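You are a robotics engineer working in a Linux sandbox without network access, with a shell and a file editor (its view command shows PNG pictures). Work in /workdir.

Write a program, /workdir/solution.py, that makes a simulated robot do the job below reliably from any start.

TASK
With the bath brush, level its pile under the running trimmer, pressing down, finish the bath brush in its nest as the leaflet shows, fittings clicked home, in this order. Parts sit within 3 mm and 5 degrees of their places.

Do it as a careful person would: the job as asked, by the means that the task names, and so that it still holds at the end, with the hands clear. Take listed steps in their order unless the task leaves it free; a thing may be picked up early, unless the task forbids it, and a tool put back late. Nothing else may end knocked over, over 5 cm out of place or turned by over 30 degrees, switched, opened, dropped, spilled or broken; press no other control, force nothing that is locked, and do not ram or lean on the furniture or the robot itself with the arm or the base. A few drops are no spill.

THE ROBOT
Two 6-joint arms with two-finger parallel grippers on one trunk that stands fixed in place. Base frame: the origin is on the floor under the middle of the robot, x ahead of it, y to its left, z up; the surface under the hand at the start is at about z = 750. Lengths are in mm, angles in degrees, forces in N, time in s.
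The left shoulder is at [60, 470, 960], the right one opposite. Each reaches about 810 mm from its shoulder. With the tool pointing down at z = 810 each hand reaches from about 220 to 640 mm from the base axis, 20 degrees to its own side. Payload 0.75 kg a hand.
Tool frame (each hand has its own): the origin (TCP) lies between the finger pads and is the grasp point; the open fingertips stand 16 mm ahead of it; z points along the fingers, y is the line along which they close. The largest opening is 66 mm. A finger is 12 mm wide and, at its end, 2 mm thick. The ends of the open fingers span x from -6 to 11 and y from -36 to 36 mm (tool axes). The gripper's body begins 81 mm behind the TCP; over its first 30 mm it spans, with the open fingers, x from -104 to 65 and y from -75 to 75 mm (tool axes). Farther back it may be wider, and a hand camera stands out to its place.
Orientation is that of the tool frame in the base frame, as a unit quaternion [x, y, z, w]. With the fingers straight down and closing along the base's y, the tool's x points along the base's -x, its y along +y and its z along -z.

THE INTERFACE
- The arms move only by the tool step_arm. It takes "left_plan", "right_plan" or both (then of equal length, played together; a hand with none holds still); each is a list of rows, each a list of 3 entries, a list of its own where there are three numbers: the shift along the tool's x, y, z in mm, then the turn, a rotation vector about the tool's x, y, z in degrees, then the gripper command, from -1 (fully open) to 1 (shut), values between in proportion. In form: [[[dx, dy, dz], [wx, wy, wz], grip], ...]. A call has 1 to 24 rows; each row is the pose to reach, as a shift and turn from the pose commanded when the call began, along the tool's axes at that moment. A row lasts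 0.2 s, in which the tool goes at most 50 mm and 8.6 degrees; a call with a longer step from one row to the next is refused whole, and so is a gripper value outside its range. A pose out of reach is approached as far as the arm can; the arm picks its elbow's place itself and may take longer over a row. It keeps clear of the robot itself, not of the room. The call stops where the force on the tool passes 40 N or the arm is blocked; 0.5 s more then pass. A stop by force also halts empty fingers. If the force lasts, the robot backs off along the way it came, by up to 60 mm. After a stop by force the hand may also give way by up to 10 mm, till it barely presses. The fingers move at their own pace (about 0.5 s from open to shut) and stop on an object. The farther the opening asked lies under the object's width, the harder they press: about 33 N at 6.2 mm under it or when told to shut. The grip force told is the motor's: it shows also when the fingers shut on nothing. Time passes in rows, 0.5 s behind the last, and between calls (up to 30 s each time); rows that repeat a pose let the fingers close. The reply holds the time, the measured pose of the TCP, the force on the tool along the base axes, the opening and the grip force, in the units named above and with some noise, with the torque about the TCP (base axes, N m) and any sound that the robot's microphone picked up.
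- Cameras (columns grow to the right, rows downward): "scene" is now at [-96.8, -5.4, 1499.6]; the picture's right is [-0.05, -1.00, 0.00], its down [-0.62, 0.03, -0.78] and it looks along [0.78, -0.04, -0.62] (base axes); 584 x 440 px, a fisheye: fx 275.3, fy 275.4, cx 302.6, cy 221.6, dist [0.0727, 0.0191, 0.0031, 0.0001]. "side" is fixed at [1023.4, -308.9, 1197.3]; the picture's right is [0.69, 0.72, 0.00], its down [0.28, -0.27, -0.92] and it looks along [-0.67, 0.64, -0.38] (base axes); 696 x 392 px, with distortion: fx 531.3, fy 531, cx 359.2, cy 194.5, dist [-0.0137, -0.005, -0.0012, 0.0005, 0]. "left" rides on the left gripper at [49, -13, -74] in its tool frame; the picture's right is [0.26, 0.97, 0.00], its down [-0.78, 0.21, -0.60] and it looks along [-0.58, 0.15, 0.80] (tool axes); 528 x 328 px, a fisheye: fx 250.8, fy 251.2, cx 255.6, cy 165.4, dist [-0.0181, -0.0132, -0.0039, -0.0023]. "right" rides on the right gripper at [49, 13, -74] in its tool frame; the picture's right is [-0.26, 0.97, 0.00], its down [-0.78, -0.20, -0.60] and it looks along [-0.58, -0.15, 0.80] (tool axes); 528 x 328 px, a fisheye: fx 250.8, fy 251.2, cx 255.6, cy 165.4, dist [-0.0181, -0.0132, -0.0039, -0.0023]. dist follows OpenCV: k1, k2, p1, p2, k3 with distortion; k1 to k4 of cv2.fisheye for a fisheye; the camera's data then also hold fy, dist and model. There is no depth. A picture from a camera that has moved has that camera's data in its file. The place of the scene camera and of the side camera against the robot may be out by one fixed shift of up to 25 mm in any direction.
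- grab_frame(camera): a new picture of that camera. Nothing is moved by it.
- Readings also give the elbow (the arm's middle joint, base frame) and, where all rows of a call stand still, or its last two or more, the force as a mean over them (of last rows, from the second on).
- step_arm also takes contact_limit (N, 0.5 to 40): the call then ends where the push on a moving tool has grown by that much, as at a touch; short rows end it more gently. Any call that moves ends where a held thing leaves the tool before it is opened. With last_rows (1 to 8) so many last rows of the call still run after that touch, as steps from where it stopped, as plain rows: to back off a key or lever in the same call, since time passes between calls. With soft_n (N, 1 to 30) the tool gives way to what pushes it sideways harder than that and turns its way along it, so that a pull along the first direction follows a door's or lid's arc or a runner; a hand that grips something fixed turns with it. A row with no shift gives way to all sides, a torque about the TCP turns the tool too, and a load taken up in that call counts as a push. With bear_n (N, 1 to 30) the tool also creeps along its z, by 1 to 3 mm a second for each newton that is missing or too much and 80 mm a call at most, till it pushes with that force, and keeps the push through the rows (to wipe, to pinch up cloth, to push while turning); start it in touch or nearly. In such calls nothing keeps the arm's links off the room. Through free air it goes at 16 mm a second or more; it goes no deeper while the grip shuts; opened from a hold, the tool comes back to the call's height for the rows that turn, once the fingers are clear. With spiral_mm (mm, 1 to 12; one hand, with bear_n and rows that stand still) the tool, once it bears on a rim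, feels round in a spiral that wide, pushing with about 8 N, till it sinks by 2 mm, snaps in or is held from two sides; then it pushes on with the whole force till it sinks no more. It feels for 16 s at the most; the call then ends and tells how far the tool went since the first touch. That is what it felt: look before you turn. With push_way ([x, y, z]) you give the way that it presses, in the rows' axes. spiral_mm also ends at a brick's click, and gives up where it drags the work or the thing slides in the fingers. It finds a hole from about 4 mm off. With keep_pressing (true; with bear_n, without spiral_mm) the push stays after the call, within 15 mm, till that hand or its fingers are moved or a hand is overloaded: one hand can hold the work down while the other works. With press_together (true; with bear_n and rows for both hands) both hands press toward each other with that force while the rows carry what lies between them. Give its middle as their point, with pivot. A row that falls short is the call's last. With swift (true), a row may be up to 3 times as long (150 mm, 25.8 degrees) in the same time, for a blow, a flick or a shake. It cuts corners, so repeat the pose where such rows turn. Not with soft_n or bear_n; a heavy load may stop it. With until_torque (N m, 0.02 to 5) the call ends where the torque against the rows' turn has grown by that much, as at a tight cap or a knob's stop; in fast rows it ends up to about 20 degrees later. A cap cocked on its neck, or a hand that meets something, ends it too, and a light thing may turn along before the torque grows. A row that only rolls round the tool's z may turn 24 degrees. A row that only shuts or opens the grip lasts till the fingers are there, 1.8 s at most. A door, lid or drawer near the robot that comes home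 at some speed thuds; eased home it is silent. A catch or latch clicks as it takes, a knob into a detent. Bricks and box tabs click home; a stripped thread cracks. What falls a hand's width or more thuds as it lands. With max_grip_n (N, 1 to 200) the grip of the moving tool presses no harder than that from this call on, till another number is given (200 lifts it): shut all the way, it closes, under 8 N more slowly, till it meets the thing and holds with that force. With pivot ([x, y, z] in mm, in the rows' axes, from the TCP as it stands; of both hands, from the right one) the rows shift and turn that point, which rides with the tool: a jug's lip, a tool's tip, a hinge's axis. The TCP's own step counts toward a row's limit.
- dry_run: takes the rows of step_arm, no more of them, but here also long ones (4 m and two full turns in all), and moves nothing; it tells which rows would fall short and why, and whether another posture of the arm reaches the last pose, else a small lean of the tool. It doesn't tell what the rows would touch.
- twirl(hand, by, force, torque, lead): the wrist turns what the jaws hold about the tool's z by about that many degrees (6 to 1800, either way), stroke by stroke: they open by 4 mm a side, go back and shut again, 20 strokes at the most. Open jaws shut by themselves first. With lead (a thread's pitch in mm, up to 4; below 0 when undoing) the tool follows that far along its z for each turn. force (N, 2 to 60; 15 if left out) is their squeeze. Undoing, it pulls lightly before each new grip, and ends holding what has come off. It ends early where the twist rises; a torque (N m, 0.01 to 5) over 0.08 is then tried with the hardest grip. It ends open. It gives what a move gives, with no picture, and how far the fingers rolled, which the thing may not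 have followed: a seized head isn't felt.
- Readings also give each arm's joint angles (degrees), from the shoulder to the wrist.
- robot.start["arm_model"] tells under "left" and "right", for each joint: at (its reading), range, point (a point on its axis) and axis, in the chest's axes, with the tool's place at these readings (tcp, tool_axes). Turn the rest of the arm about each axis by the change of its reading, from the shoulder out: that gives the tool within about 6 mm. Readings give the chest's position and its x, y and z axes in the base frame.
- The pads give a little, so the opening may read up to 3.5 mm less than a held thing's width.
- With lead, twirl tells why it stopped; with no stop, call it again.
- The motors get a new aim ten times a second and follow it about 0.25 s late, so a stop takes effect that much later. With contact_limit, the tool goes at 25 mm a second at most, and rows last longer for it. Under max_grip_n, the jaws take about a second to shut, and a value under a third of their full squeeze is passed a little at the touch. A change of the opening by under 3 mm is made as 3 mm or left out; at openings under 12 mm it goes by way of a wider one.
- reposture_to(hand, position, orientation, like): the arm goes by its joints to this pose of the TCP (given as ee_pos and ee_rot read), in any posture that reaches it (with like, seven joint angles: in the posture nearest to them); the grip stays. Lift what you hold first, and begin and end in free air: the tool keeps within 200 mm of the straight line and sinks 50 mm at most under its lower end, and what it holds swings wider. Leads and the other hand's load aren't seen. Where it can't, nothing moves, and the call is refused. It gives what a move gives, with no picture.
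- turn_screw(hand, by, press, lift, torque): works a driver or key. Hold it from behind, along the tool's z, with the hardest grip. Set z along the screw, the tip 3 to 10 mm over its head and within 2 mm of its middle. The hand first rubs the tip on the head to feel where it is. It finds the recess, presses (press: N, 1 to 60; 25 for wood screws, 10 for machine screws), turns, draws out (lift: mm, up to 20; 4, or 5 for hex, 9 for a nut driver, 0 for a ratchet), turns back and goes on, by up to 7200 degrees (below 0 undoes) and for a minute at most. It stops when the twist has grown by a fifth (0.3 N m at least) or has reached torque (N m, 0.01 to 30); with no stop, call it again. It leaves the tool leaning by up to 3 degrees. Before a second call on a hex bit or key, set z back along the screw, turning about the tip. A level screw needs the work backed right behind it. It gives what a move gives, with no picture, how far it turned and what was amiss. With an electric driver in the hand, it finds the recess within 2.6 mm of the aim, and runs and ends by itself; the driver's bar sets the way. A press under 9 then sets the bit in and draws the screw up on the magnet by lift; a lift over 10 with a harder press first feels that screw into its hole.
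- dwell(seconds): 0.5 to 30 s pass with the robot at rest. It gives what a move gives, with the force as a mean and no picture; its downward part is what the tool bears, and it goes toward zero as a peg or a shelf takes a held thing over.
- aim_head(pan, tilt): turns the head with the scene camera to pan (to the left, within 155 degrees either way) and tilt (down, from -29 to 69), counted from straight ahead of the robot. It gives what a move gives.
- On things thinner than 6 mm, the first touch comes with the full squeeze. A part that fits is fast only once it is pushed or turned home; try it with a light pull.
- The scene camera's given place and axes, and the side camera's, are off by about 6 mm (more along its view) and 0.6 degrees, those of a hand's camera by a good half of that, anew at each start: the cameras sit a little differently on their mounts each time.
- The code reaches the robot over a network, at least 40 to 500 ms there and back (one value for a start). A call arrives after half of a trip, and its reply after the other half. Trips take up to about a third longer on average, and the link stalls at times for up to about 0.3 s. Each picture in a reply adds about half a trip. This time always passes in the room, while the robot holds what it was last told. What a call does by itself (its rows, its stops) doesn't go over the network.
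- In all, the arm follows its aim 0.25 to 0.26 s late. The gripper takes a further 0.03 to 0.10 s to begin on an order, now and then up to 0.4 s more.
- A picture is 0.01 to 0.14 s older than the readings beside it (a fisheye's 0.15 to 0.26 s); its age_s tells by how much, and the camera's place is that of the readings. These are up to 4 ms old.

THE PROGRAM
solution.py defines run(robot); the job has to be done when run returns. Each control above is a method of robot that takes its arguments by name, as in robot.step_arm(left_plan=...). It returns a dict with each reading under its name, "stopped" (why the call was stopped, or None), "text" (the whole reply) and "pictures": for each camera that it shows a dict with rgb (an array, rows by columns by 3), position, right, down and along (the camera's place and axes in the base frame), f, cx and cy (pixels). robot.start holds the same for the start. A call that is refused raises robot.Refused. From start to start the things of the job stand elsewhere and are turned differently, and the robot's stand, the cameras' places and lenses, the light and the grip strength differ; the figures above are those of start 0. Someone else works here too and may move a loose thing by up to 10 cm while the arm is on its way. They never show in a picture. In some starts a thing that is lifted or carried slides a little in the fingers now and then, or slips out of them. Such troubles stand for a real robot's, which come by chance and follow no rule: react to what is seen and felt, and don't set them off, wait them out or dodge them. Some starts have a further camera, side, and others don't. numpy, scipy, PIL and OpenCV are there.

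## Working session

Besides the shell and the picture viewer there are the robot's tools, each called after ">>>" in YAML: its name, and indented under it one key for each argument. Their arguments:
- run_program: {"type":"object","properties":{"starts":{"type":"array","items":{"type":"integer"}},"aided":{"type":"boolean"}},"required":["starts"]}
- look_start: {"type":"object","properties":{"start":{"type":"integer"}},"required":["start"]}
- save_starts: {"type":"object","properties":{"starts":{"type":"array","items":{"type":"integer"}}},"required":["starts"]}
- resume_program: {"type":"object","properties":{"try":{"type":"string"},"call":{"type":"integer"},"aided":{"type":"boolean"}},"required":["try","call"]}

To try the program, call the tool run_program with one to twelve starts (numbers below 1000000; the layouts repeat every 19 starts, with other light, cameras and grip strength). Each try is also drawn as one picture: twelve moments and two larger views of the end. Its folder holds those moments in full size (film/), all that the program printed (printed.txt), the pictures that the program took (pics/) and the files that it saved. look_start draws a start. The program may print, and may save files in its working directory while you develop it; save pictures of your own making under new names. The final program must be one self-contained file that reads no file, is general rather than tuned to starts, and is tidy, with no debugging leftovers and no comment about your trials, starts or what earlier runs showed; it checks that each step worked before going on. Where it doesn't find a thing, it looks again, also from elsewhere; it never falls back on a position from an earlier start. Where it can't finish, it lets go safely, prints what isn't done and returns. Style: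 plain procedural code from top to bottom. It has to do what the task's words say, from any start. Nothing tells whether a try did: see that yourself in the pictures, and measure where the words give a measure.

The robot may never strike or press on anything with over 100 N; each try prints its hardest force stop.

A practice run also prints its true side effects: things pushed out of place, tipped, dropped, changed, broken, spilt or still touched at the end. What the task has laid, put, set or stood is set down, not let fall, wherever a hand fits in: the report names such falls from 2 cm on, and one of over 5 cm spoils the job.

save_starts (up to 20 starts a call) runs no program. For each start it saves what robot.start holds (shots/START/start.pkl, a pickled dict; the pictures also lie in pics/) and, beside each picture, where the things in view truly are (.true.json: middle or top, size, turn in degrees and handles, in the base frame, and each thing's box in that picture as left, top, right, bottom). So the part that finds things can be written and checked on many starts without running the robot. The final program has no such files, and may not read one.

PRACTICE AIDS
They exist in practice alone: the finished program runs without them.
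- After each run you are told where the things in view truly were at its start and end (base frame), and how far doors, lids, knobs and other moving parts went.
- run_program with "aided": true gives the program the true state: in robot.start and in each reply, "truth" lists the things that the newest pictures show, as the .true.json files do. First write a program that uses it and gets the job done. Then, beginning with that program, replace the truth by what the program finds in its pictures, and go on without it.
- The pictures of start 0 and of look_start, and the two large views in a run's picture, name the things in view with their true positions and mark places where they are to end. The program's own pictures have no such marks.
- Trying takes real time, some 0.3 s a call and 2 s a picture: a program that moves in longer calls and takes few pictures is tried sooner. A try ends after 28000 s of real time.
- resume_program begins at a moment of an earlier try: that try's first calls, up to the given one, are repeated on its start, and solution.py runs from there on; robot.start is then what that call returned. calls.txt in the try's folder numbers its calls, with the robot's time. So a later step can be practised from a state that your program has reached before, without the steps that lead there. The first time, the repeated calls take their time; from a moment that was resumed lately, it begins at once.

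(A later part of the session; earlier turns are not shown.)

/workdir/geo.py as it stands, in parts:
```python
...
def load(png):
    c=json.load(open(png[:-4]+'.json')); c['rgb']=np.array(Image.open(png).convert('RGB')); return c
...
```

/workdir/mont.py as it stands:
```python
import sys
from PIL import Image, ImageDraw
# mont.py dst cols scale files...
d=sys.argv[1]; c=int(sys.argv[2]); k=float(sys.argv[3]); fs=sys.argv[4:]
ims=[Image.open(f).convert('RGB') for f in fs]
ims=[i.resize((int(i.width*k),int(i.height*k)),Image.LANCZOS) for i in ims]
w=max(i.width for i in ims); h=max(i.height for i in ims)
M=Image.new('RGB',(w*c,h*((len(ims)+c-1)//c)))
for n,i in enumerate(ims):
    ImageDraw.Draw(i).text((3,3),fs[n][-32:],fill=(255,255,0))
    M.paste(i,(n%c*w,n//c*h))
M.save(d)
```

View /workdir/v/a.png

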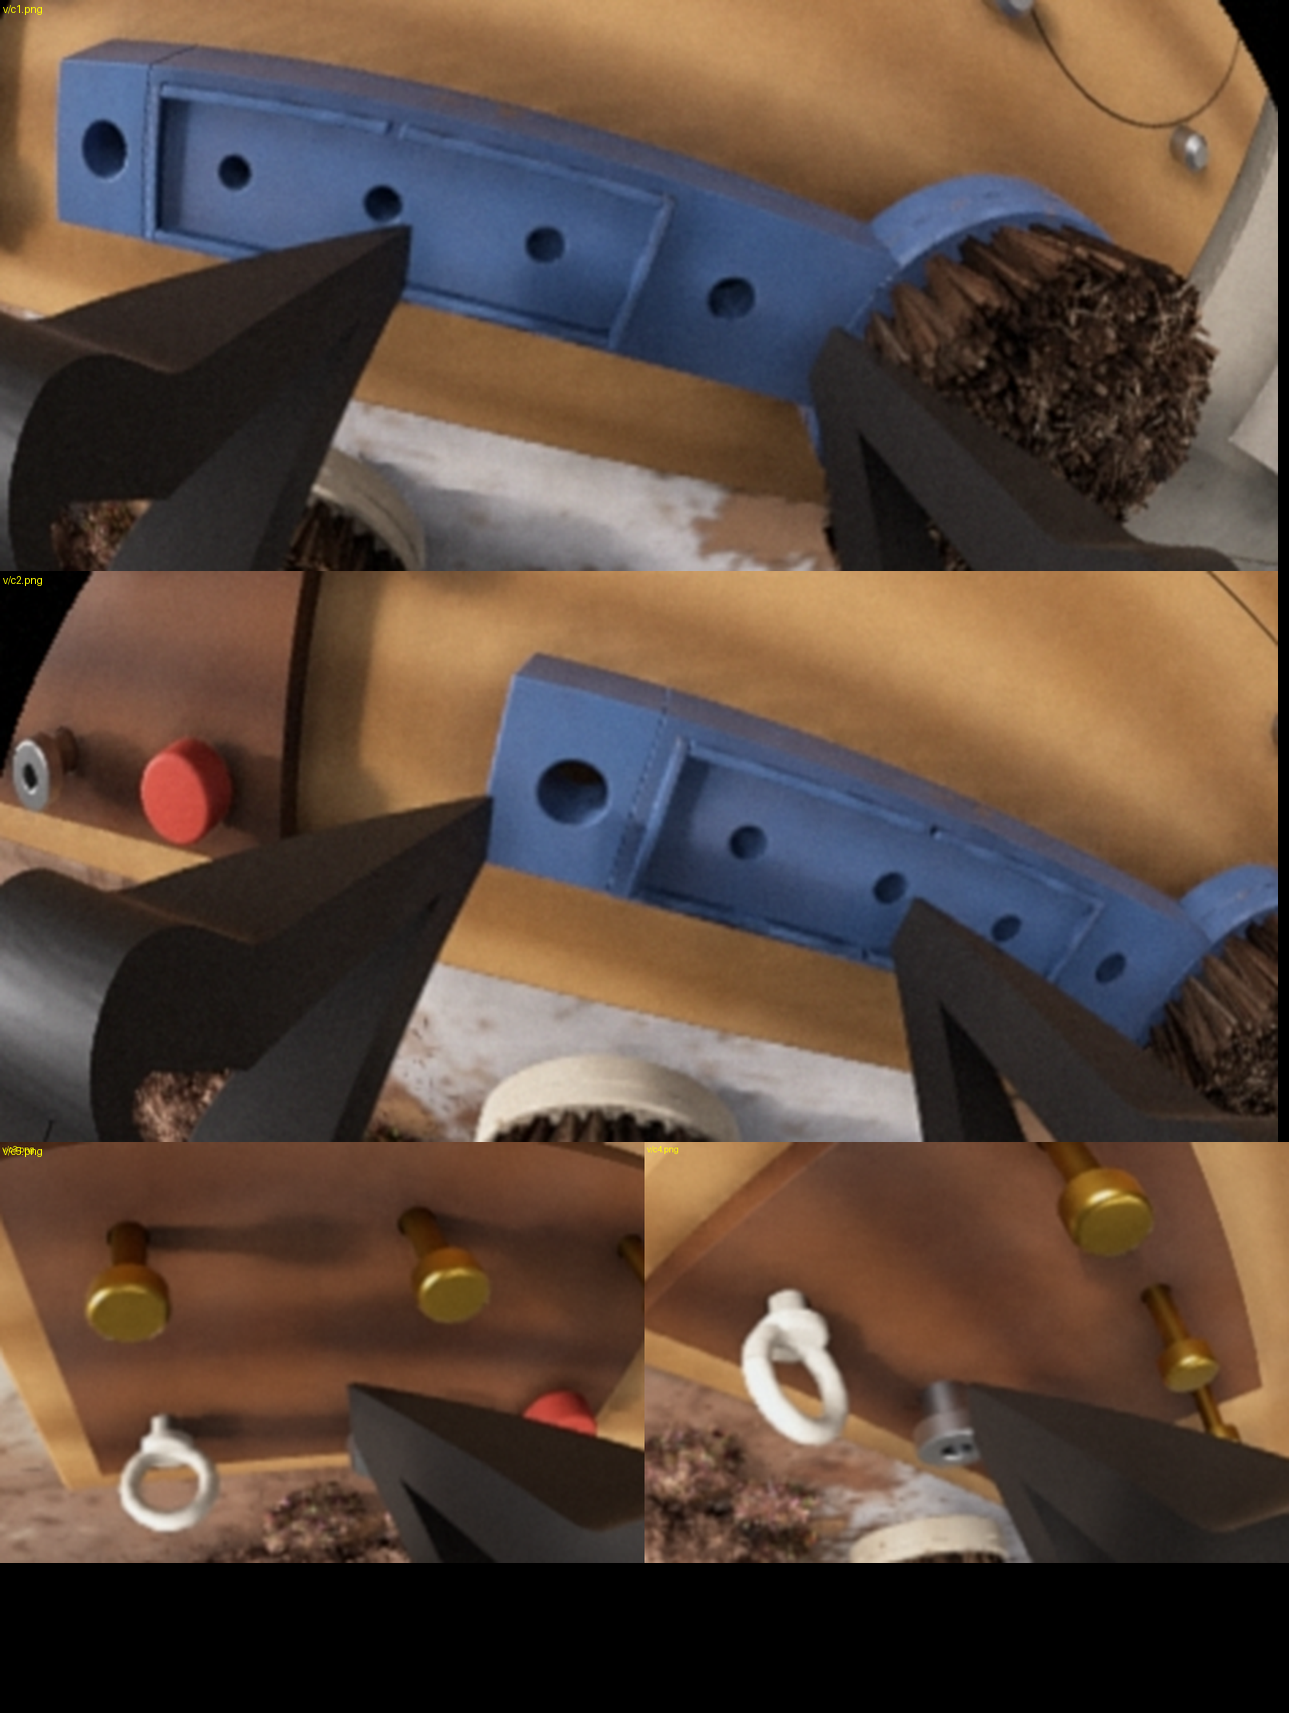

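```bash
cd /workdir && cat > kin.py <<'E'
import numpy as np
from scipy.spatial.transform import Rotation as Rot
np.set_printoptions(precision=2,suppress=True,linewidth=200)
SIDE={'left':-1.0,'right':1.0}
UPPER,FORE,HAND,KINK=305.85,300.0,199.7,11.23
LO=np.array([-175,-104,2,-175,-105,-175.]); HI=np.array([175,70,178,175,126,175.])
def rot(ax,a): return Rot.from_euler(ax,a,degrees=True).as_matrix()
def Rt(yaw=0,tilt=0,roll=0): return rot('ZYZ',[yaw,180-tilt,roll])
def shoulder(h): return np.array([60,-470*SIDE[h],960.])
def fk(h,q):
    s=SIDE[h]
    U=rot('ZY',[s*q[0],q[1]+KINK]); F=rot('ZY',[s*q[0],q[1]+q[2]]); R=F@rot('ZYZ',[s*q[3],q[4],s*q[5]])
    return shoulder(h)+UPPER*U[:,2]+FORE*F[:,2]+HAND*R[:,2],R
def ik(h,p,R,flip=False):
    s=SIDE[h]; w=p-HAND*R[:,2]-shoulder(h); d=np.linalg.norm(w)
    if d>UPPER+FORE-0.5: return None
    a=np.degrees(np.arctan2(w[1],w[0])); lean=np.degrees(np.arccos(w[2]/d))
    u=np.degrees(np.arccos((UPPER**2+d*d-FORE**2)/(2*UPPER*d))); f=np.degrees(np.arccos((FORE**2+d*d-UPPER**2)/(2*FORE*d)))
    M=rot('ZY',[a,lean+f]).T@R; k=-1 if flip else 1
    e=np.degrees([np.arctan2(k*M[1,2],k*M[0,2]),k*np.arccos(np.clip(M[2,2],-1,1)),np.arctan2(k*M[2,1],-k*M[2,0])])
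    return np.array([s*a,lean-u-KINK,u+f+KINK,s*e[0],e[1],s*e[2]])
E
cat > lib1.py <<'E'
S={}
def pose(h):
    r=S['r']; return np.array(r[h+'_ee_pos'],float),Rot.from_quat(r[h+'_ee_rot']).as_matrix()
def joints(h): return np.delete(S['r'][h+'_joint angles'],2)
def extra():
    return ' | '.join(l for l in S['r']['text'].split('\n') if not l.startswith(('left_','right_','chest','head','clock')) and 'joints allow' not in l)
def show(h,tag=''):
    r=S['r']; p,R=pose(h); cp,cR=S['cmd'][h]
    a,b=ik(h,p,R),ik(h,cp,cR)
    print(tag,h[0],'t',r['clock'],'p',p,'e',(p-cp).round(1),'dq',None if a is None or b is None else a-b,'F',r[h+'_ft_force'],'w',r[h+'_width'],'q',joints(h).round(),extra())
def init(robot):
    S['robot']=robot; S['r']=robot.start
    if 'left_ee_pos' not in S['r']: S['r']=robot.dwell(seconds=0.5)
    S['cmd']={h:pose(h) for h in('left','right')}; S['g']={'left':-1,'right':-1}
def repo(h,p,R):
    q=ik(h,np.array(p,float),R)
    S['r']=S['robot'].reposture_to(hand=h,position=[float(a) for a in p],orientation=Rot.from_matrix(R).as_quat().tolist(),like=np.insert(q,2,0).tolist())
    S['cmd'][h]=(np.array(p,float),R); show(h,'repo')
def play(h,poses,**kw):
    for i in range(0,len(poses),24):
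        p0,R0=S['cmd'][h]; part=poses[i:i+24]
        rows=[[(R0.T@(p-p0)).tolist(),np.degrees(Rot.from_matrix(R0.T@R).as_rotvec()).tolist(),S['g'][h]] for p,R in part]
        S['r']=S['robot'].step_arm(**{h+'_plan':rows},**kw); S['cmd'][h]=part[-1]; show(h)
        if S['r']['stopped']: S['cmd'][h]=pose(h); return False
    return True
def go(h,p=None,R=None,g=None,v=40,w=8,hold=0,**kw):
    p0,R0=S['cmd'][h]
    p=p0 if p is None else np.array(p,float)
    if R is None: R=R0
    if g is not None: S['g'][h]=g
    rv=Rot.from_matrix(R0.T@R).as_rotvec()
    n=max(1,int(np.ceil(max(np.linalg.norm(p-p0)/v,np.degrees(np.linalg.norm(rv))/w))))
    return play(h,[(p0+(p-p0)*i/n,R0@Rot.from_rotvec(rv*i/n).as_matrix()) for i in list(range(1,n+1))+[n]*hold],**kw)
def goj(h,p,R,g=None,v=35,w=6):
    if g is not None: S['g'][h]=g
    a=ik(h,*S['cmd'][h]); b=ik(h,np.array(p,float),R); n=1
    while True:
        P=[fk(h,a+(b-a)*i/n) for i in range(n+1)]
        if all(np.linalg.norm(x[0]-y[0])<v and np.degrees(Rot.from_matrix(x[1].T@y[1]).magnitude())<w for x,y in zip(P,P[1:])): break
        n+=1
    return play(h,P[1:])
def thing(name,r=None):
    for t in (r or S['r']).get('truth',[]):
        if t['name']==name: return t
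def snap(cam,*names):
    r=S['robot'].grab_frame(camera=cam)
    for t in r.get('truth',[]):
        if any(n in t['name'] for n in names): print('   ',{k:v for k,v in t.items() if k not in('box','corners')})
    return r
E
python3 - <<'E'
from kin import *
import pickle
for s in (0,5):
  d=pickle.load(open(f'shots/{s}/start.pkl','rb'))
  for h in SIDE:
    m=d['arm_model'][h]; q=np.delete(m['at'],2); p,R=fk(h,q); print(p-[0,0,960]-m['tcp'],np.abs(R.T-m['tool_axes']).max(),ik(h,p,R)-q)
print(fk('left',[47.4, 48.8, 29.7, -41.5, 65.1, 52.8])[0],fk('right',[60.7, 30.7, 100.5, -51.4, 39.7, 95.7])[0])
for p,y,t in [([369,125,778],89,35),([369,125,900],89,35),([400,200,1050],40,35),([480,180,1050],-5,35),([680,180,1005],-5,35),([680,200,1005],-15,35),([680,200,1005],-15,45)]:
    print(ik('left',np.array(p),Rt(y,t)))
E
cat kin.py lib1.py > solution.py; cat >> solution.py <<'E'
def run(robot):
    init(robot); h='left'
    B=thing('bath brush'); yaw=B['yaw']+180; u=Rt(yaw,90)[:,2]; c=np.array(B['centre'][:2]+[766.])
    repo('right',[300,-330,1050],Rt(30,0))
    T=42
    g=c-u*(119-12)+[0,0,19]
    repo(h,[350,200,1000],Rt(20,20))
    goj(h,g+[0,0,90],Rt(yaw,T))
    go(h,g+[0,0,30],v=20,hold=2); snap(h); snap('side')
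    go(h,g,v=8,hold=2); snap(h);snap('side')
    go(h,g=1,hold=3); snap(h,'bath')
    go(h,g+[0,0,60],v=10,hold=2); snap(h,'bath'); snap('side')
    go(h,g+[0,0,220],v=20)
    goj(h,[400,200,1060],Rt(-8,T)); 
    go(h,[500,190,1050],v=20,hold=2); snap(h,'bath','wad','drum'); snap('side'); snap('scene')
    print(' '*3000)
E
```

```text
[-0.07 -0.05  0.11] 0.0007329092027312564 [-0.  0.  0. -0. -0. -0.]
[-0.07  0.08  0.03] 0.0008347799969649974 [ 0.  0. -0.  0.  0.  0.]
[-0.05  0.01  0.02] 0.0007892828408106074 [-0.  0. -0.  0. -0. -0.]
[-0.09  0.01  0.05] 0.0007303935548916597 [0. 0. 0. 0. 0. 0.]
[ 600.75   59.26 1056.42] [388.34 -88.61 828.85]
[ 56.25  56.8   59.47 -19.12  93.44 149.21]
[ 56.25  46.51  54.96 -20.03 107.4  144.17]
[ 53.72  13.36  81.33 -34.93  88.29  95.73]
[ 42.47  11.09  84.53 -24.36  57.78  45.7 ]
None
[25.26 50.98 26.32 -6.32 68.26 10.78]
[ 25.77  39.59  51.75 -10.83  44.68  15.4 ]
```

>>> run_program:
  starts: [9]
  aided: true

```text
start 9: the program ran to its end; ended at 25 s after 20 calls; force stops 0; side effects: disc raw tipped; disc raw was pushed out of place; bath brush is still touched; picture: runs/005_start9/film.png
truly, at the start (base frame, mm): bath brush middle [371.0, 226.0, 789.0], turned -91.0 degrees; work board middle [318.0, 139.0, 762.0], turned -91.0 degrees; wooden grip middle [261.0, -5.0, 771.0], turned -91.0 degrees; brass rivet middle [332.0, 44.0, 780.0], turned -91.0 degrees; brass rivet middle [331.0, -6.0, 780.0], turned -91.0 degrees; brass rivet middle [330.0, -56.0, 780.0], turned -91.0 degrees; red thumb pad middle [387.0, 43.0, 776.0], turned -91.0 degrees; steel eyelet middle [386.0, -7.0, 777.0], turned -91.0 degrees; white hanging loop middle [385.0, -57.0, 784.0], turned -91.0 degrees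; rough brush middle [546.0, 281.0, 911.0], turned 60.0 degrees; rough brush middle [544.0, 280.0, 865.0], turned 10.0 degrees; rough brush middle [542.0, 279.0, 819.0], turned -40.0 degrees; fibre wad middle [483.0, -12.0, 754.0]; matted fibre clump middle [531.0, -39.0, 757.0], turned -90.0 degrees; fibre wad middle [493.0, 37.0, 754.0]; fibre wad middle [543.0, -86.0, 756.0]
truly, at the end (base frame, mm): bath brush middle [599.0, 181.0, 967.0], turned 175.0 degrees; work board middle [320.0, 138.0, 762.0], turned -91.0 degrees; wooden grip middle [262.0, -6.0, 771.0], turned -91.0 degrees; brass rivet middle [333.0, 43.0, 780.0], turned -91.0 degrees; brass rivet middle [332.0, -7.0, 780.0], turned -91.0 degrees; brass rivet middle [332.0, -57.0, 780.0], turned -91.0 degrees; red thumb pad middle [388.0, 42.0, 776.0], turned -91.0 degrees; steel eyelet middle [387.0, -8.0, 777.0], turned -91.0 degrees; white hanging loop middle [387.0, -58.0, 784.0], turned -91.0 degrees; rough brush middle [543.0, 280.0, 865.0], turned 10.0 degrees; dark fibre wad middle [686.0, 185.0, 1001.0]; rough brush middle [542.0, 279.0, 819.0], turned -40.0 degrees; clamp screw middle [672.0, 313.0, 1052.0], turned to 180.0 degrees (shut 0.0, open 180.0); rough brush middle [499.0, 155.0, 773.0], turned -1.0 degrees; rough brush middle [621.0, 290.0, 835.0], turned 73.0 degrees; rough brush middle [539.0, 278.0, 773.0], turned -90.0 degrees
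truly, parts that move: clamp screw turns from 0 (shut) to 180 (open) degrees: 180 at the start, 180 to 180 on the way, 180 at the end
```

```bash
cd /workdir && cut -c1-260 runs/005_start9/printed.txt; python3 mont.py v/a.png 3 0.85 $(ls runs/005_start9/pics/*.png | tail -n +7)
```

```text
repo r t 1.8 p [ 300.6 -328.3 1045.1] e [ 0.6  1.7 -4.9] dq [ 0.3   0.96  0.05 -0.08 -0.03  0.4 ] F [4.0, 3.8, 1.9] w 65.9 q [ 31. -14. 108.  -0.  87.   1.] 
repo l t 3.2 p [349.4 201.1 997.2] e [-0.6  1.1 -2.8] dq [-0.24  0.3   0.02  0.49  0.27 -0.39] F [1.4, -0.4, 3.5] w 65.9 q [ 52.   4. 100. -20.  72.  77.] 
 l t 6.5 p [367.4 124.3 866.7] e [-1.7  5.3 -8.3] dq [-0.29  0.2   1.65  0.41 -0.53  0.04] F [-7.1, 12.3, 1.0] w 65.9 q [ 57.  55.  48. -23. 113. 144.] 
 l t 8.1 p [369.4 121.3 809.9] e [ 0.3  2.3 -5.1] dq [-0.22  0.76 -0.24  0.07  0.2  -0.28] F [2.3, -2.6, 1.9] w 65.9 q [ 57.  61.  49. -22. 107. 147.] 
 l t 10.5 p [368.4 122.6 784.2] e [-0.7  3.6 -0.8] dq [-0.18  0.31 -0.   -0.05  0.81 -0.32] F [-7.2, 11.3, 9.7] w 65.9 q [ 58.  63.  48. -22. 105. 148.] 
 l t 12.8 p [364.1 119.6 783.1] e [-5.   0.6 -1.9] dq [ 0.37  0.46 -0.08  0.21  0.89 -0.48] F [4.4, -9.8, 8.5] w 34.1 q [ 58.  63.  49. -22. 105. 148.] 
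    {'name': 'bath brush', 'centre': [371.0, 225.0, 790.0], 'size': [238.0, 84.0, 46.0], 'yaw': -91.0, 'tilt': 1, 'foot_top_z': [765.0, 814.0]}
 l t 15.3 p [362.4 123.4 822.9] e [ -6.7   4.4 -22.1] dq [ 0.29  2.16  1.07  0.42 -0.57  0.27] F [-0.3, -1.3, -6.4] w 33.8 q [ 58.  59.  49. -22. 109. 146.] 
    {'name': 'bath brush', 'centre': [365.0, 230.0, 812.0], 'size': [238.0, 84.0, 46.0], 'yaw': -89.0, 'tilt': 10, 'foot_top_z': [767.0, 857.0]}
 l t 17.9 p [366.  120.2 941.6] e [ -3.1   1.2 -63.4] dq [  0.18  -3.76  20.58   6.64 -12.26   9.25] F [0.3, -1.2, -6.4] w 33.8 q [ 58.  54.  37. -27. 126. 137.] left hand out of reach, approached as far as the arm can: row 7 (row 7: joint 5 at its end (1 is a
 l t 22.0 p [ 398.   198.6 1003.9] e [ -2.   -1.4 -56.1] dq [ 0.22  3.48  6.45 -4.02 -6.48  7.01] F [4.2, -7.7, -1.8] w 33.8 q [ 51.  -2. 112. -39.  45.  65.] 
 l t 24.3 p [494.  192.6 993.7] e [ -6.    2.6 -56.3] dq [ 0.16  2.18  7.24 -3.69 -6.33  5.84] F [-7.1, 4.8, -2.7] w 33.8 q [ 40.  12.  97. -33.  41.  52.] 
    {'name': 'bath brush', 'centre': [599.0, 181.0, 967.0], 'size': [238.0, 84.0, 46.0], 'yaw': 175.0, 'tilt': 18, 'foot_top_z': [907.0, 1026.0]}
    {'name': 'dark fibre wad', 'centre': [686.0, 185.0, 1001.0], 'top_z': 1021.0}
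                                                                                                                                                                                                                                                                    
```

View /workdir/v/a.png

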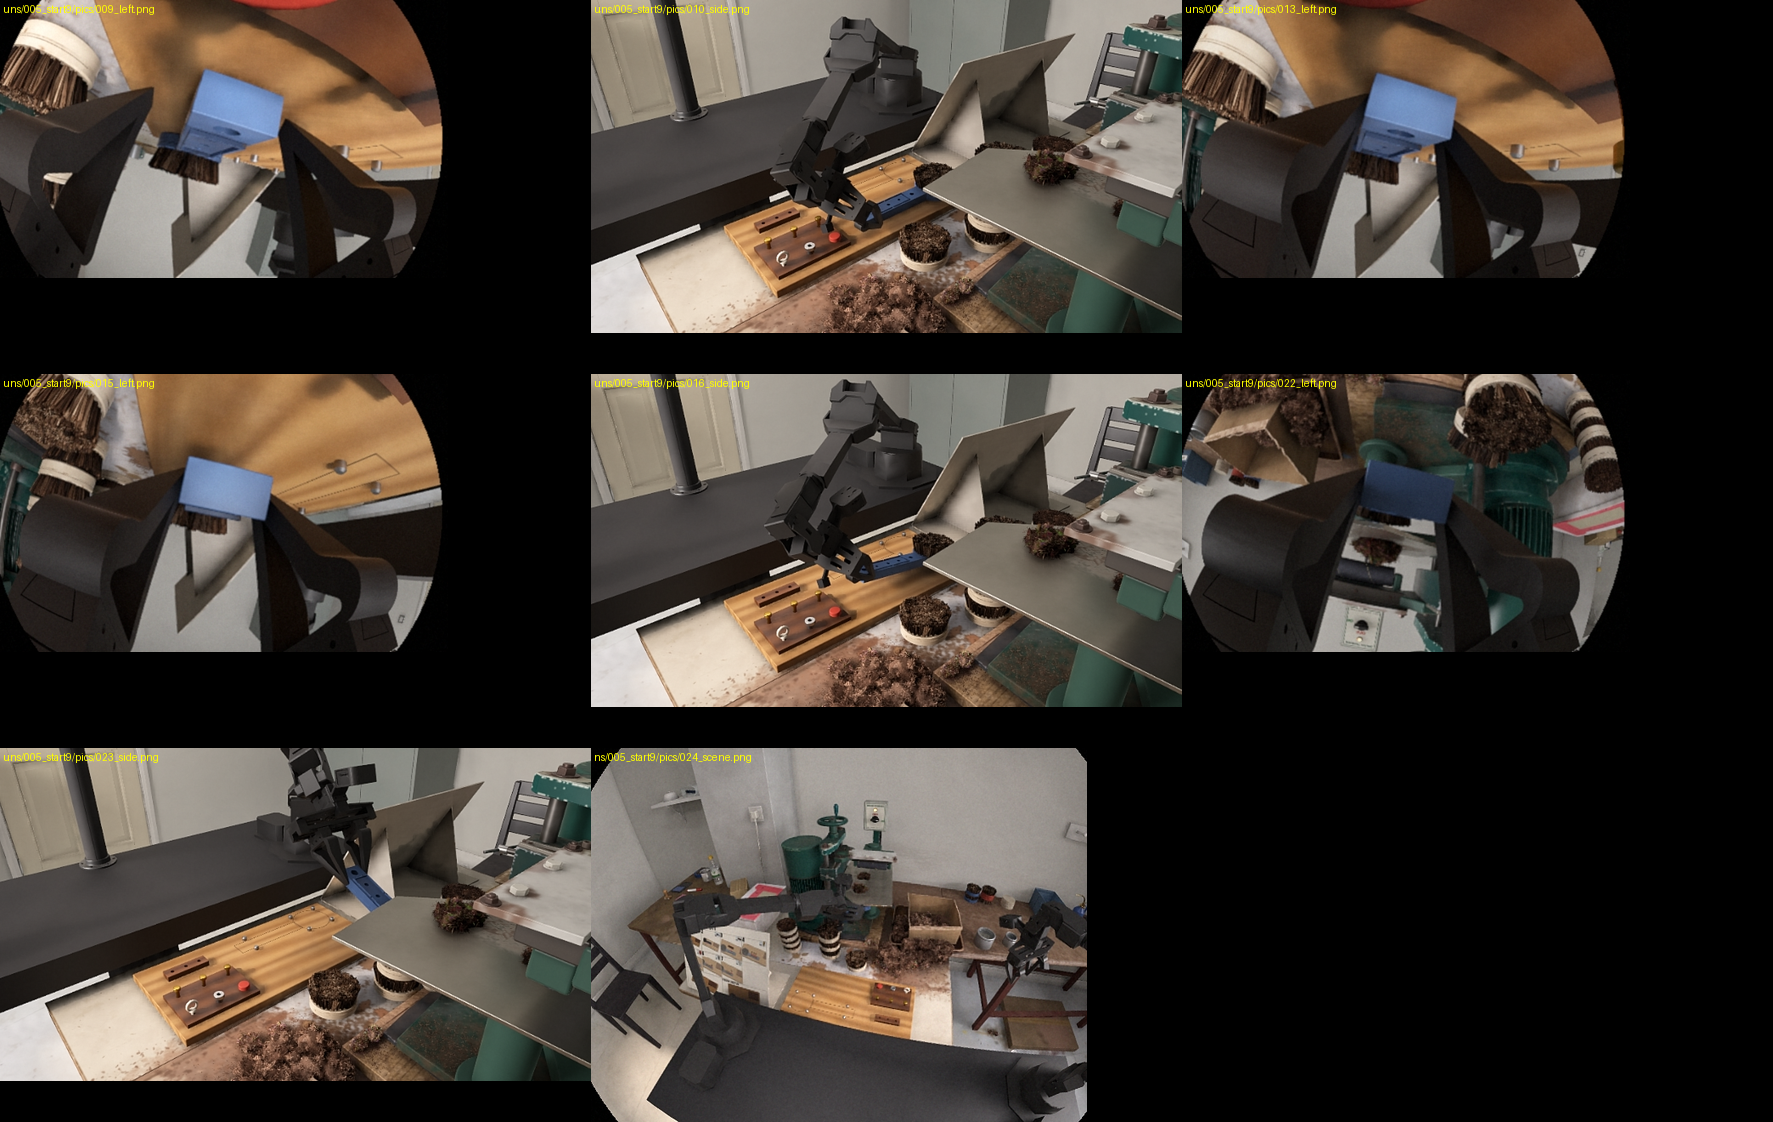

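```bash
cd /workdir && cat kin.py lib1.py > solution.py; cat >> solution.py <<'E'
def run(robot):
    init(robot); h='left'
    B=thing('bath brush'); yaw=B['yaw']+180; u=Rt(yaw,90)[:,2]; c=np.array(B['centre'][:2]+[766.])
    repo('right',[300,-330,1050],Rt(30,0))
    T=42
    g=c-u*(119-30)+[-3,0,16]
    repo(h,[350,200,1000],Rt(20,20))
    goj(h,g+[0,0,90],Rt(yaw,T))
    go(h,g+[0,0,30],v=20,hold=2)
    go(h,g-[0,0,2],v=8,hold=2); snap(h)
    go(h,g=1,hold=3); snap(h,'bath')
    go(h,g+[0,0,70],v=10,hold=2); snap(h,'bath'); snap('side')
    goj(h,[330,150,1060],Rt(50,T),v=25); snap(h,'bath')
    goj(h,[400,200,1080],Rt(-8,T),v=25); 
    go(h,[500,190,1080],v=20,hold=2); snap(h,'bath','wad','drum'); snap('side'); snap('scene')
    repo('right',[520,-60,1080],Rt(40,50)); snap('right','wad','drum')
    print(' '*3000)
E
```

```text
(no output)
```

>>> run_program:
  starts: [9]
  aided: true

```text
start 9: the program ran to its end; ended at 26 s after 20 calls; force stops 0; side effects: bath brush is still touched; picture: runs/006_start9/film.png
truly, at the start (base frame, mm): bath brush middle [371.0, 226.0, 789.0], turned -91.0 degrees; work board middle [318.0, 139.0, 762.0], turned -91.0 degrees; wooden grip middle [261.0, -5.0, 771.0], turned -91.0 degrees; brass rivet middle [332.0, 44.0, 780.0], turned -91.0 degrees; brass rivet middle [331.0, -6.0, 780.0], turned -91.0 degrees; brass rivet middle [330.0, -56.0, 780.0], turned -91.0 degrees; red thumb pad middle [387.0, 43.0, 776.0], turned -91.0 degrees; steel eyelet middle [386.0, -7.0, 777.0], turned -91.0 degrees; white hanging loop middle [385.0, -57.0, 784.0], turned -91.0 degrees; rough brush middle [546.0, 281.0, 911.0], turned 60.0 degrees; rough brush middle [544.0, 280.0, 865.0], turned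 10.0 degrees; rough brush middle [542.0, 279.0, 819.0], turned -40.0 degrees; fibre wad middle [483.0, -12.0, 754.0]; matted fibre clump middle [531.0, -39.0, 757.0], turned -90.0 degrees; fibre wad middle [493.0, 37.0, 754.0]; fibre wad middle [543.0, -86.0, 756.0]
truly, at the end (base frame, mm): bath brush middle [585.0, 180.0, 1053.0], turned 175.0 degrees; work board middle [319.0, 139.0, 762.0], turned -91.0 degrees; wooden grip middle [261.0, -6.0, 771.0], turned -91.0 degrees; brass rivet middle [332.0, 43.0, 780.0], turned -91.0 degrees; brass rivet middle [331.0, -7.0, 780.0], turned -91.0 degrees; brass rivet middle [331.0, -57.0, 780.0], turned -91.0 degrees; red thumb pad middle [387.0, 43.0, 776.0], turned -91.0 degrees; steel eyelet middle [386.0, -7.0, 777.0], turned -91.0 degrees; white hanging loop middle [386.0, -58.0, 784.0], turned -91.0 degrees; rough brush middle [546.0, 281.0, 911.0], turned 60.0 degrees; clamp screw middle [672.0, 313.0, 1052.0], turned to 180.0 degrees (shut 0.0, open 180.0); rough brush middle [544.0, 280.0, 865.0], turned 10.0 degrees; dark fibre wad middle [717.0, 194.0, 1001.0]; rough brush middle [542.0, 279.0, 819.0], turned -40.0 degrees; rough brush middle [499.0, 155.0, 773.0], turned -1.0 degrees; matted fibre clump middle [531.0, -39.0, 757.0], turned -90.0 degrees
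truly, parts that move: clamp screw turns from 0 (shut) to 180 (open) degrees: 180 at the start, 180 to 180 on the way, 180 at the end
```

```bash
cd /workdir && cat > last.sh <<'E'
ls -d runs/*/ | sort | tail -1
E
R=$(sh last.sh); cut -c1-260 $R/printed.txt; python3 mont.py v/a.png 3 0.85 $(ls $R/pics/*.png | tail -n 6)
```

```text
repo r t 1.8 p [ 300.7 -328.4 1045.2] e [ 0.7  1.6 -4.8] dq [ 0.15  1.09 -0.09  0.09  0.17  0.49] F [4.0, 3.7, 1.9] w 65.9 q [ 30. -14. 108.   0.  87.   1.] 
repo l t 3.2 p [349.4 201.1 997.2] e [-0.6  1.1 -2.8] dq [-0.24  0.3   0.02  0.49  0.27 -0.39] F [1.4, -0.4, 3.5] w 65.9 q [ 52.   4. 100. -20.  72.  77.] 
 l t 6.4 p [364.6 142.4 864.5] e [-1.8  5.4 -7.5] dq [-0.25  0.06  1.72  0.28 -0.75 -0.18] F [-7.2, 11.2, 1.1] w 65.9 q [ 57.  50.  58. -23. 108. 145.] 
 l t 8.1 p [366.9 139.7 807.5] e [ 0.5  2.7 -4.5] dq [-0.21  0.55  0.08 -0.06 -0.03 -0.28] F [0.4, -0.3, 2.5] w 65.9 q [ 57.  56.  58. -23. 102. 148.] 
 l t 10.0 p [366.3 140.1 784. ] e [-0.1  3.1  4. ] dq [-0.14 -0.55  0.57 -0.18  0.53 -0.34] F [-2.5, 5.0, 13.2] w 65.9 q [ 57.  59.  58. -23. 100. 149.] 
 l t 11.9 p [360.4 138.4 783.1] e [-6.   1.4  3.1] dq [ 0.51 -0.25  0.48  0.03  1.24 -0.61] F [-3.6, 4.5, 14.4] w 34.4 q [ 57.  59.  58. -22. 101. 149.] 
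    {'name': 'bath brush', 'centre': [369.0, 226.0, 789.0], 'size': [238.0, 84.0, 46.0], 'yaw': -92.0, 'tilt': 0, 'foot_top_z': [766.0, 813.0]}
 l t 14.9 p [359.6 140.4 831. ] e [ -6.8   3.4 -21. ] dq [ 0.27  2.21  0.76  0.64 -0.45  0.05] F [2.1, -3.7, -5.6] w 33.8 q [ 57.  54.  58. -22. 106. 146.] 
    {'name': 'bath brush', 'centre': [363.0, 230.0, 828.0], 'size': [238.0, 84.0, 46.0], 'yaw': -90.0, 'tilt': 7, 'foot_top_z': [789.0, 867.0]}
 l t 17.9 p [ 330.5  148.4 1044.3] e [  0.5  -1.6 -15.7] dq [-0.33  1.58  0.51  1.03 -0.42  0.44] F [4.7, -9.3, -0.2] w 33.8 q [ 66.  22.  72. -37. 105. 112.] 
    {'name': 'bath brush', 'centre': [387.0, 218.0, 1039.0], 'size': [238.0, 84.0, 46.0], 'yaw': -127.0, 'tilt': 9, 'foot_top_z': [996.0, 1081.0]}
 l t 21.0 p [ 399.1  197.1 1065.9] e [ -0.9  -2.9 -14.1] dq [0.41 1.71 0.04 0.11 0.72 0.54] F [4.9, -7.3, 0.3] w 33.8 q [ 51.  -4. 103. -34.  55.  56.] 
 l t 23.3 p [ 495.3  189.1 1065.4] e [ -4.7  -0.9 -14.6] dq [0.39 0.57 1.22 0.22 0.29 0.29] F [-6.7, 5.0, -5.2] w 33.8 q [ 41.   9.  86. -27.  53.  43.] 
    {'name': 'bath brush', 'centre': [585.0, 179.0, 1052.0], 'size': [238.0, 84.0, 46.0], 'yaw': 175.0, 'tilt': 12, 'foot_top_z': [1004.0, 1100.0]}
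    {'name': 'dark fibre wad', 'centre': [717.0, 194.0, 1001.0], 'top_z': 1021.0}
    {'name': 'dark fibre wad', 'centre': [798.0, 188.0, 1000.0], 'top_z': 1015.0}
repo r t 25.9 p [ 517.9  -63.  1064.2] e [ -2.1  -3.  -15.8] dq [-0.08  0.41  1.29  0.07  0.47 -0.02] F [-8.7, -7.1, -2.9] w 65.9 q [42. 22. 72. -3. 39.  4.] 
    {'name': 'dark fibre wad', 'centre': [717.0, 194.0, 1001.0], 'top_z': 1021.0}
                                                                                                                                                                                                                                                                    
```

View /workdir/v/a.png

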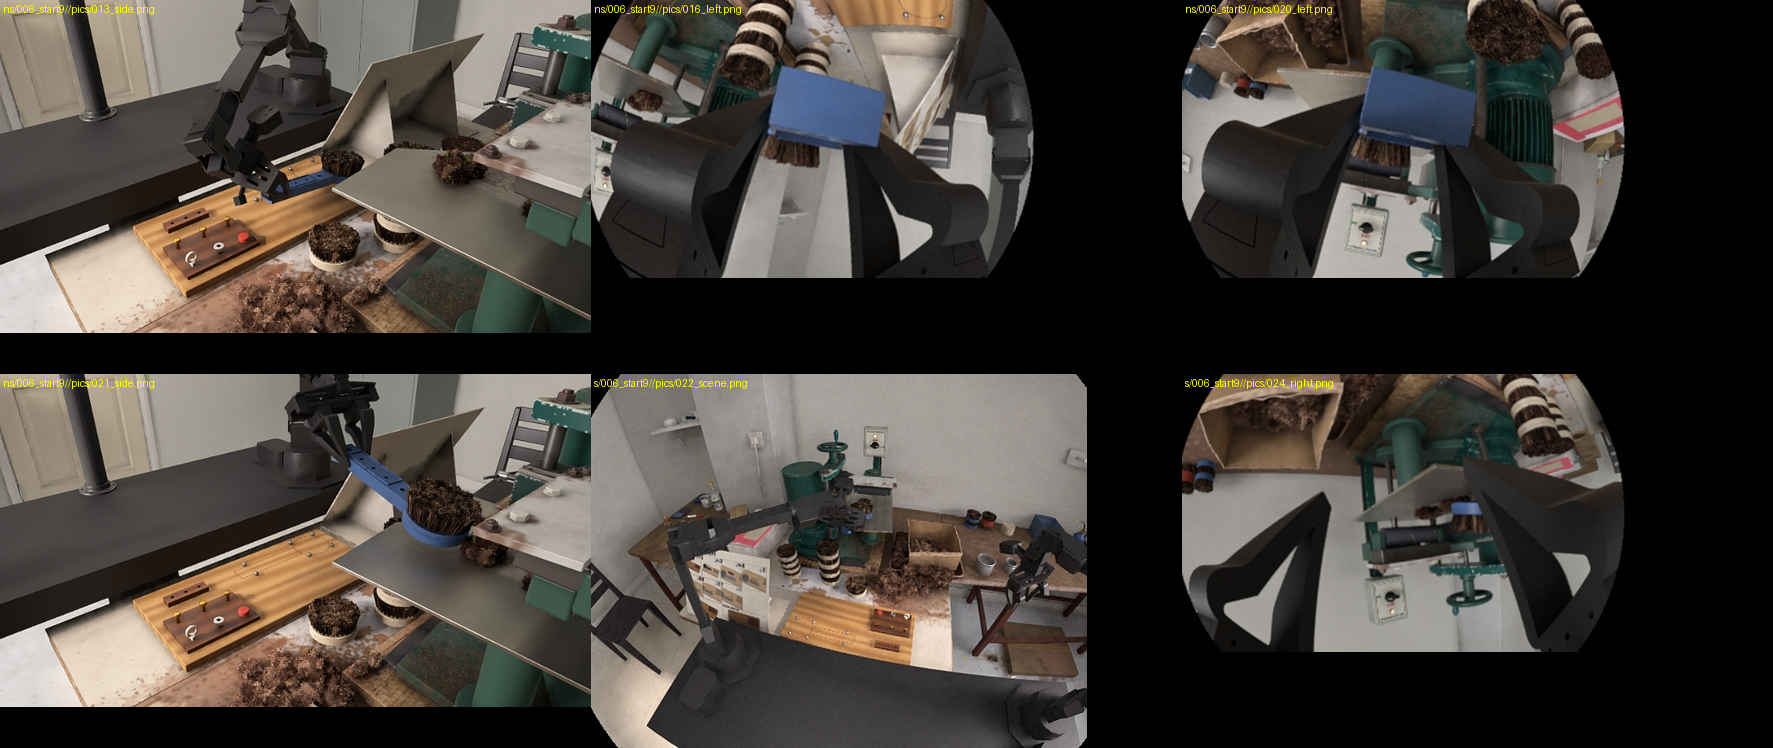

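```bash
cd /workdir && cat kin.py lib1.py > solution.py; cat >> solution.py <<'E'
def run(robot):
    init(robot); h='left'; T=42
    S['cmd'][h]=(np.array([500,190,1080.]),Rt(-8,T)); S['g'][h]=1
    repo('right',[590,-50,1050],Rt(55,52))
    go(h,[540,170,1080],Rt(-8,T+5),v=15)
    go(h,[600,170,1060],v=15)
    go(h,[600,170,1010],v=6,hold=2); snap('right','bath','wad'); snap('side','bath','wad')
    for x in (620,640,660,680,700,720):
        go(h,[x,170,1005],v=4,hold=2); snap('right','bath','wad','drum')
    snap('side')
    go(h,[600,170,1005],v=8,hold=2); snap('right','bath','wad','drum'); snap('side')
    print(' '*3000)
E
```

```text
(no output)
```

>>> resume_program:
  try: "006_start9"
  call: 20
  aided: true

```text
start 9: the program ran to its end; ended at 53 s after 22 calls; force stops 0; side effects: bath brush is still touched; picture: runs/007_start9/film.png
truly, at the start (base frame, mm): bath brush middle [371.0, 226.0, 789.0], turned -91.0 degrees; work board middle [318.0, 139.0, 762.0], turned -91.0 degrees; wooden grip middle [261.0, -5.0, 771.0], turned -91.0 degrees; brass rivet middle [332.0, 44.0, 780.0], turned -91.0 degrees; brass rivet middle [331.0, -6.0, 780.0], turned -91.0 degrees; brass rivet middle [330.0, -56.0, 780.0], turned -91.0 degrees; red thumb pad middle [387.0, 43.0, 776.0], turned -91.0 degrees; steel eyelet middle [386.0, -7.0, 777.0], turned -91.0 degrees; white hanging loop middle [385.0, -57.0, 784.0], turned -91.0 degrees; rough brush middle [546.0, 281.0, 911.0], turned 60.0 degrees; rough brush middle [544.0, 280.0, 865.0], turned 10.0 degrees; rough brush middle [542.0, 279.0, 819.0], turned -40.0 degrees; fibre wad middle [483.0, -12.0, 754.0]; matted fibre clump middle [531.0, -39.0, 757.0], turned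 -90.0 degrees; fibre wad middle [493.0, 37.0, 754.0]; fibre wad middle [543.0, -86.0, 756.0]
truly, at the end (base frame, mm): bath brush middle [688.0, 165.0, 1013.0], turned 174.0 degrees; work board middle [319.0, 139.0, 762.0], turned -91.0 degrees; wooden grip middle [261.0, -6.0, 771.0], turned -91.0 degrees; brass rivet middle [332.0, 43.0, 780.0], turned -91.0 degrees; brass rivet middle [331.0, -7.0, 780.0], turned -91.0 degrees; brass rivet middle [331.0, -57.0, 780.0], turned -91.0 degrees; red thumb pad middle [387.0, 43.0, 776.0], turned -91.0 degrees; steel eyelet middle [386.0, -7.0, 777.0], turned -91.0 degrees; white hanging loop middle [386.0, -58.0, 784.0], turned -91.0 degrees; rough brush middle [546.0, 281.0, 911.0], turned 60.0 degrees; clamp screw middle [672.0, 313.0, 1052.0], turned to 180.0 degrees (shut 0.0, open 180.0); dark fibre wad middle [767.0, 224.0, 1000.0]; rough brush middle [544.0, 280.0, 865.0], turned 10.0 degrees; dark fibre wad middle [796.0, 263.0, 1001.0]; rough brush middle [542.0, 279.0, 819.0], turned -40.0 degrees; fibre wad middle [613.0, 131.0, 779.0]
truly, parts that move: clamp screw turns from 0 (shut) to 180 (open) degrees: 180 at the start, 180 to 180 on the way, 180 at the end; sanding drum turns from 0 (shut) to 360 (open) degrees: 109246 at the start, 109246 to 158812 on the way, 158812 at the end; trimmer head slides from -6 (shut) to 10 (open) mm: -0 at the start, -0 to -0 on the way, -0 at the end
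```

```bash
cd /workdir && R=$(sh last.sh); cut -c1-300 $R/printed.txt | sed "s/'//g; s/size: .238.0, 84.0, 46.0., //"; python3 - <<E
from PIL import Image
import glob
fs=sorted(glob.glob('$R/pics/*right.png'))[-8:]
M=Image.new('RGB',(1500,1200))
for i,f in enumerate(fs): M.paste(Image.open(f).crop((140,80,390,280)).rotate(180).resize((500,400),Image.LANCZOS),(i%3*500,i//3*400))
M.paste(Image.open(sorted(glob.glob('$R/pics/*side.png'))[-1]).crop((321,0,696,300)).resize((500,400)),(1000,800))
M.save('v/a.png')
E
```

```text
repo r t 27.6 p [ 588.3  -51.5 1033.8] e [ -1.7  -1.5 -16.2] dq [-0.01  0.59  1.06 -0.26  0.35  0.24] F [-12.8, -8.1, -2.4] w 65.9 q [ 34.  37.  52.  24.  45. -31.] 
 l t 29.0 p [ 535.1  169.9 1062.8] e [ -4.9  -0.1 -17.2] dq [0.27 0.53 1.48 0.42 0.32 0.02] F [-7.2, 4.8, -3.5] w 33.8 q [ 40.  16.  79. -30.  49.  44.] 
 l t 30.6 p [ 593.9  168.5 1046.6] e [ -6.1  -1.5 -13.4] dq [ 0.5  -0.05  1.97 -0.35 -0.21  0.5 ] F [-9.7, 6.2, -2.4] w 33.8 q [ 36.  26.  68. -27.  48.  38.] 
 l t 33.5 p [ 598.   165.6 1008.3] e [-2.  -4.4 -1.7] dq [ 0.51  0.27 -0.18 -0.24  0.21 -0.15] F [2.0, -3.0, 6.8] w 33.8 q [ 36.  27.  73. -31.  40.  44.] 
    {name: bath brush, centre: [686.0, 153.0, 1013.0], yaw: 174.0, tilt: 1, foot_top_z: [990.0, 1037.0]}
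    {name: dark fibre wad, centre: [814.0, 247.0, 1001.0], top_z: 1021.0}
    {name: fibre wad, centre: [613.0, 131.0, 779.0], top_z: 787.0}
    {name: dark fibre wad, centre: [830.0, 192.0, 1000.0], top_z: 1015.0}
    {name: bath brush, centre: [686.0, 153.0, 1013.0], yaw: 174.0, tilt: 1, foot_top_z: [990.0, 1037.0]}
    {name: dark fibre wad, centre: [814.0, 247.0, 1001.0], top_z: 1021.0}
    {name: fibre wad, centre: [613.0, 131.0, 779.0], top_z: 787.0}
    {name: dark fibre wad, centre: [830.0, 192.0, 1000.0], top_z: 1015.0}
 l t 36.3 p [ 615.   163.3 1008.2] e [-5.  -6.7  3.2] dq [ 0.87 -0.46  0.35 -0.65 -0.02  0.19] F [-9.1, 3.4, 6.2] w 33.8 q [ 35.  30.  69. -30.  41.  41.] 
    {name: bath brush, centre: [703.0, 150.0, 1013.0], yaw: 173.0, tilt: 1, foot_top_z: [990.0, 1037.0]}
    {name: dark fibre wad, centre: [814.0, 247.0, 1001.0], top_z: 1021.0}
    {name: dark fibre wad, centre: [830.0, 192.0, 1000.0], top_z: 1015.0}
    {name: sanding drum, centre: [835.0, 157.0, 1044.0], moves: turns, axis: [-0.03, 1.0, 0.0], pivot: [835.0, 157.0, 1044.0], now: 126095.0, shut_open: [0.0, 360.0]}
    {name: fibre wad, centre: [613.0, 131.0, 779.0], top_z: 787.0}
 l t 38.7 p [ 632.4  158.5 1007.8] e [ -7.6 -11.5   2.8] dq [ 1.29 -0.42  0.29 -0.36  0.11  0.03] F [-11.9, 3.8, 5.2] w 33.8 q [ 34.  34.  62. -27.  43.  38.] 
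    {name: bath brush, centre: [721.0, 145.0, 1013.0], yaw: 173.0, tilt: 0, foot_top_z: [990.0, 1036.0]}
    {name: dark fibre wad, centre: [814.0, 247.0, 1001.0], top_z: 1021.0}
    {name: sanding drum, centre: [835.0, 157.0, 1044.0], moves: turns, axis: [-0.03, 1.0, 0.0], pivot: [835.0, 157.0, 1044.0], now: 132834.3, shut_open: [0.0, 360.0]}
    {name: dark fibre wad, centre: [834.0, 194.0, 1000.0], top_z: 1015.0}
    {name: fibre wad, centre: [613.0, 131.0, 779.0], top_z: 787.0}
 l t 41.0 p [ 649.8  153.2 1008. ] e [-10.2 -16.8   3. ] dq [ 1.75 -0.47  0.35 -0.29  0.04 -0.05] F [-11.3, 2.9, 5.5] w 33.8 q [ 33.  38.  54. -24.  45.  34.] 
    {name: bath brush, centre: [738.0, 139.0, 1013.0], yaw: 173.0, tilt: 0, foot_top_z: [990.0, 1037.0]}
    {name: sanding drum, centre: [835.0, 157.0, 1044.0], moves: turns, axis: [-0.03, 1.0, 0.0], pivot: [835.0, 157.0, 1044.0], now: 139573.6, shut_open: [0.0, 360.0]}
    {name: dark fibre wad, centre: [814.0, 247.0, 1001.0], top_z: 1021.0}
    {name: dark fibre wad, centre: [835.0, 195.0, 1000.0], top_z: 1015.0}
 l t 43.3 p [ 669.5  151.  1008. ] e [-10.5 -19.    3. ] dq [ 1.84 -0.5   0.49 -0.24 -0.25  0.1 ] F [-11.3, 3.2, 5.9] w 33.8 q [ 32.  44.  45. -22.  49.  30.] 
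    {name: bath brush, centre: [757.0, 137.0, 1013.0], yaw: 173.0, tilt: 0, foot_top_z: [990.0, 1037.0]}
    {name: sanding drum, centre: [835.0, 157.0, 1044.0], moves: turns, axis: [-0.03, 1.0, 0.0], pivot: [835.0, 157.0, 1044.0], now: 146284.0, shut_open: [0.0, 360.0]}
    {name: dark fibre wad, centre: [814.0, 247.0, 1001.0], top_z: 1021.0}
    {name: dark fibre wad, centre: [837.0, 198.0, 1000.0], top_z: 1015.0}
 l t 45.7 p [ 694.6  158.6 1008.4] e [ -5.4 -11.4   3.4] dq [ 1.06 -0.51  0.59 -0.34 -0.58  0.01] F [-13.2, 4.9, 5.0] w 33.8 q [ 30.  51.  31. -20.  54.  26.] 
    {name: bath brush, centre: [783.0, 146.0, 1013.0], yaw: 174.0, tilt: 1, foot_top_z: [990.0, 1037.0]}
    {name: sanding drum, centre: [835.0, 157.0, 1044.0], moves: turns, axis: [-0.03, 1.0, 0.0], pivot: [835.0, 157.0, 1044.0], now: 153023.3, shut_open: [0.0, 360.0]}
    {name: dark fibre wad, centre: [811.0, 251.0, 1001.0], top_z: 1021.0}
    {name: dark fibre wad, centre: [837.0, 205.0, 1000.0], top_z: 1015.0}
 l t 47.4 p [ 705.7  158.  1009.2] e [-14.3 -12.    4.2] dq None F [-2.7, -0.6, 7.6] w 33.8 q [ 30.  60.  13. -17.  62.  22.] left hand out of reach, approached as far as the arm can: row 4 (row 4: the arm is stretched; short by 5.0 mm and 0.0 degrees)
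    {name: bath brush, centre: [791.0, 148.0, 1013.0], yaw: 174.0, tilt: 1, foot_top_z: [990.0, 1037.0]}
    {name: sanding drum, centre: [835.0, 157.0, 1044.0], moves: turns, axis: [-0.03, 1.0, 0.0], pivot: [835.0, 157.0, 1044.0], now: 158034.6, shut_open: [0.0, 360.0]}
    {name: dark fibre wad, centre: [837.0, 205.0, 1000.0], top_z: 1015.0}
    {name: dark fibre wad, centre: [811.0, 251.0, 1001.0], top_z: 1021.0}
 l t 52.0 p [ 600.   176.5 1007.6] e [0.  6.5 2.6] dq [-0.34 -0.99  1.53 -1.6  -0.88  0.82] F [8.3, -3.6, 9.2] w 33.8 q [ 35.  26.  76. -33.  39.  45.] 
    {name: bath brush, centre: [688.0, 165.0, 1013.0], yaw: 174.0, tilt: 0, foot_top_z: [990.0, 1036.0]}
    {name: dark fibre wad, centre: [767.0, 224.0, 1000.0], top_z: 1015.0}
    {name: dark fibre wad, centre: [796.0, 263.0, 1001.0], top_z: 1021.0}
    {name: fibre wad, centre: [613.0, 131.0, 779.0], top_z: 787.0}
                                                                                                                                                                                                                                                                                                            
```

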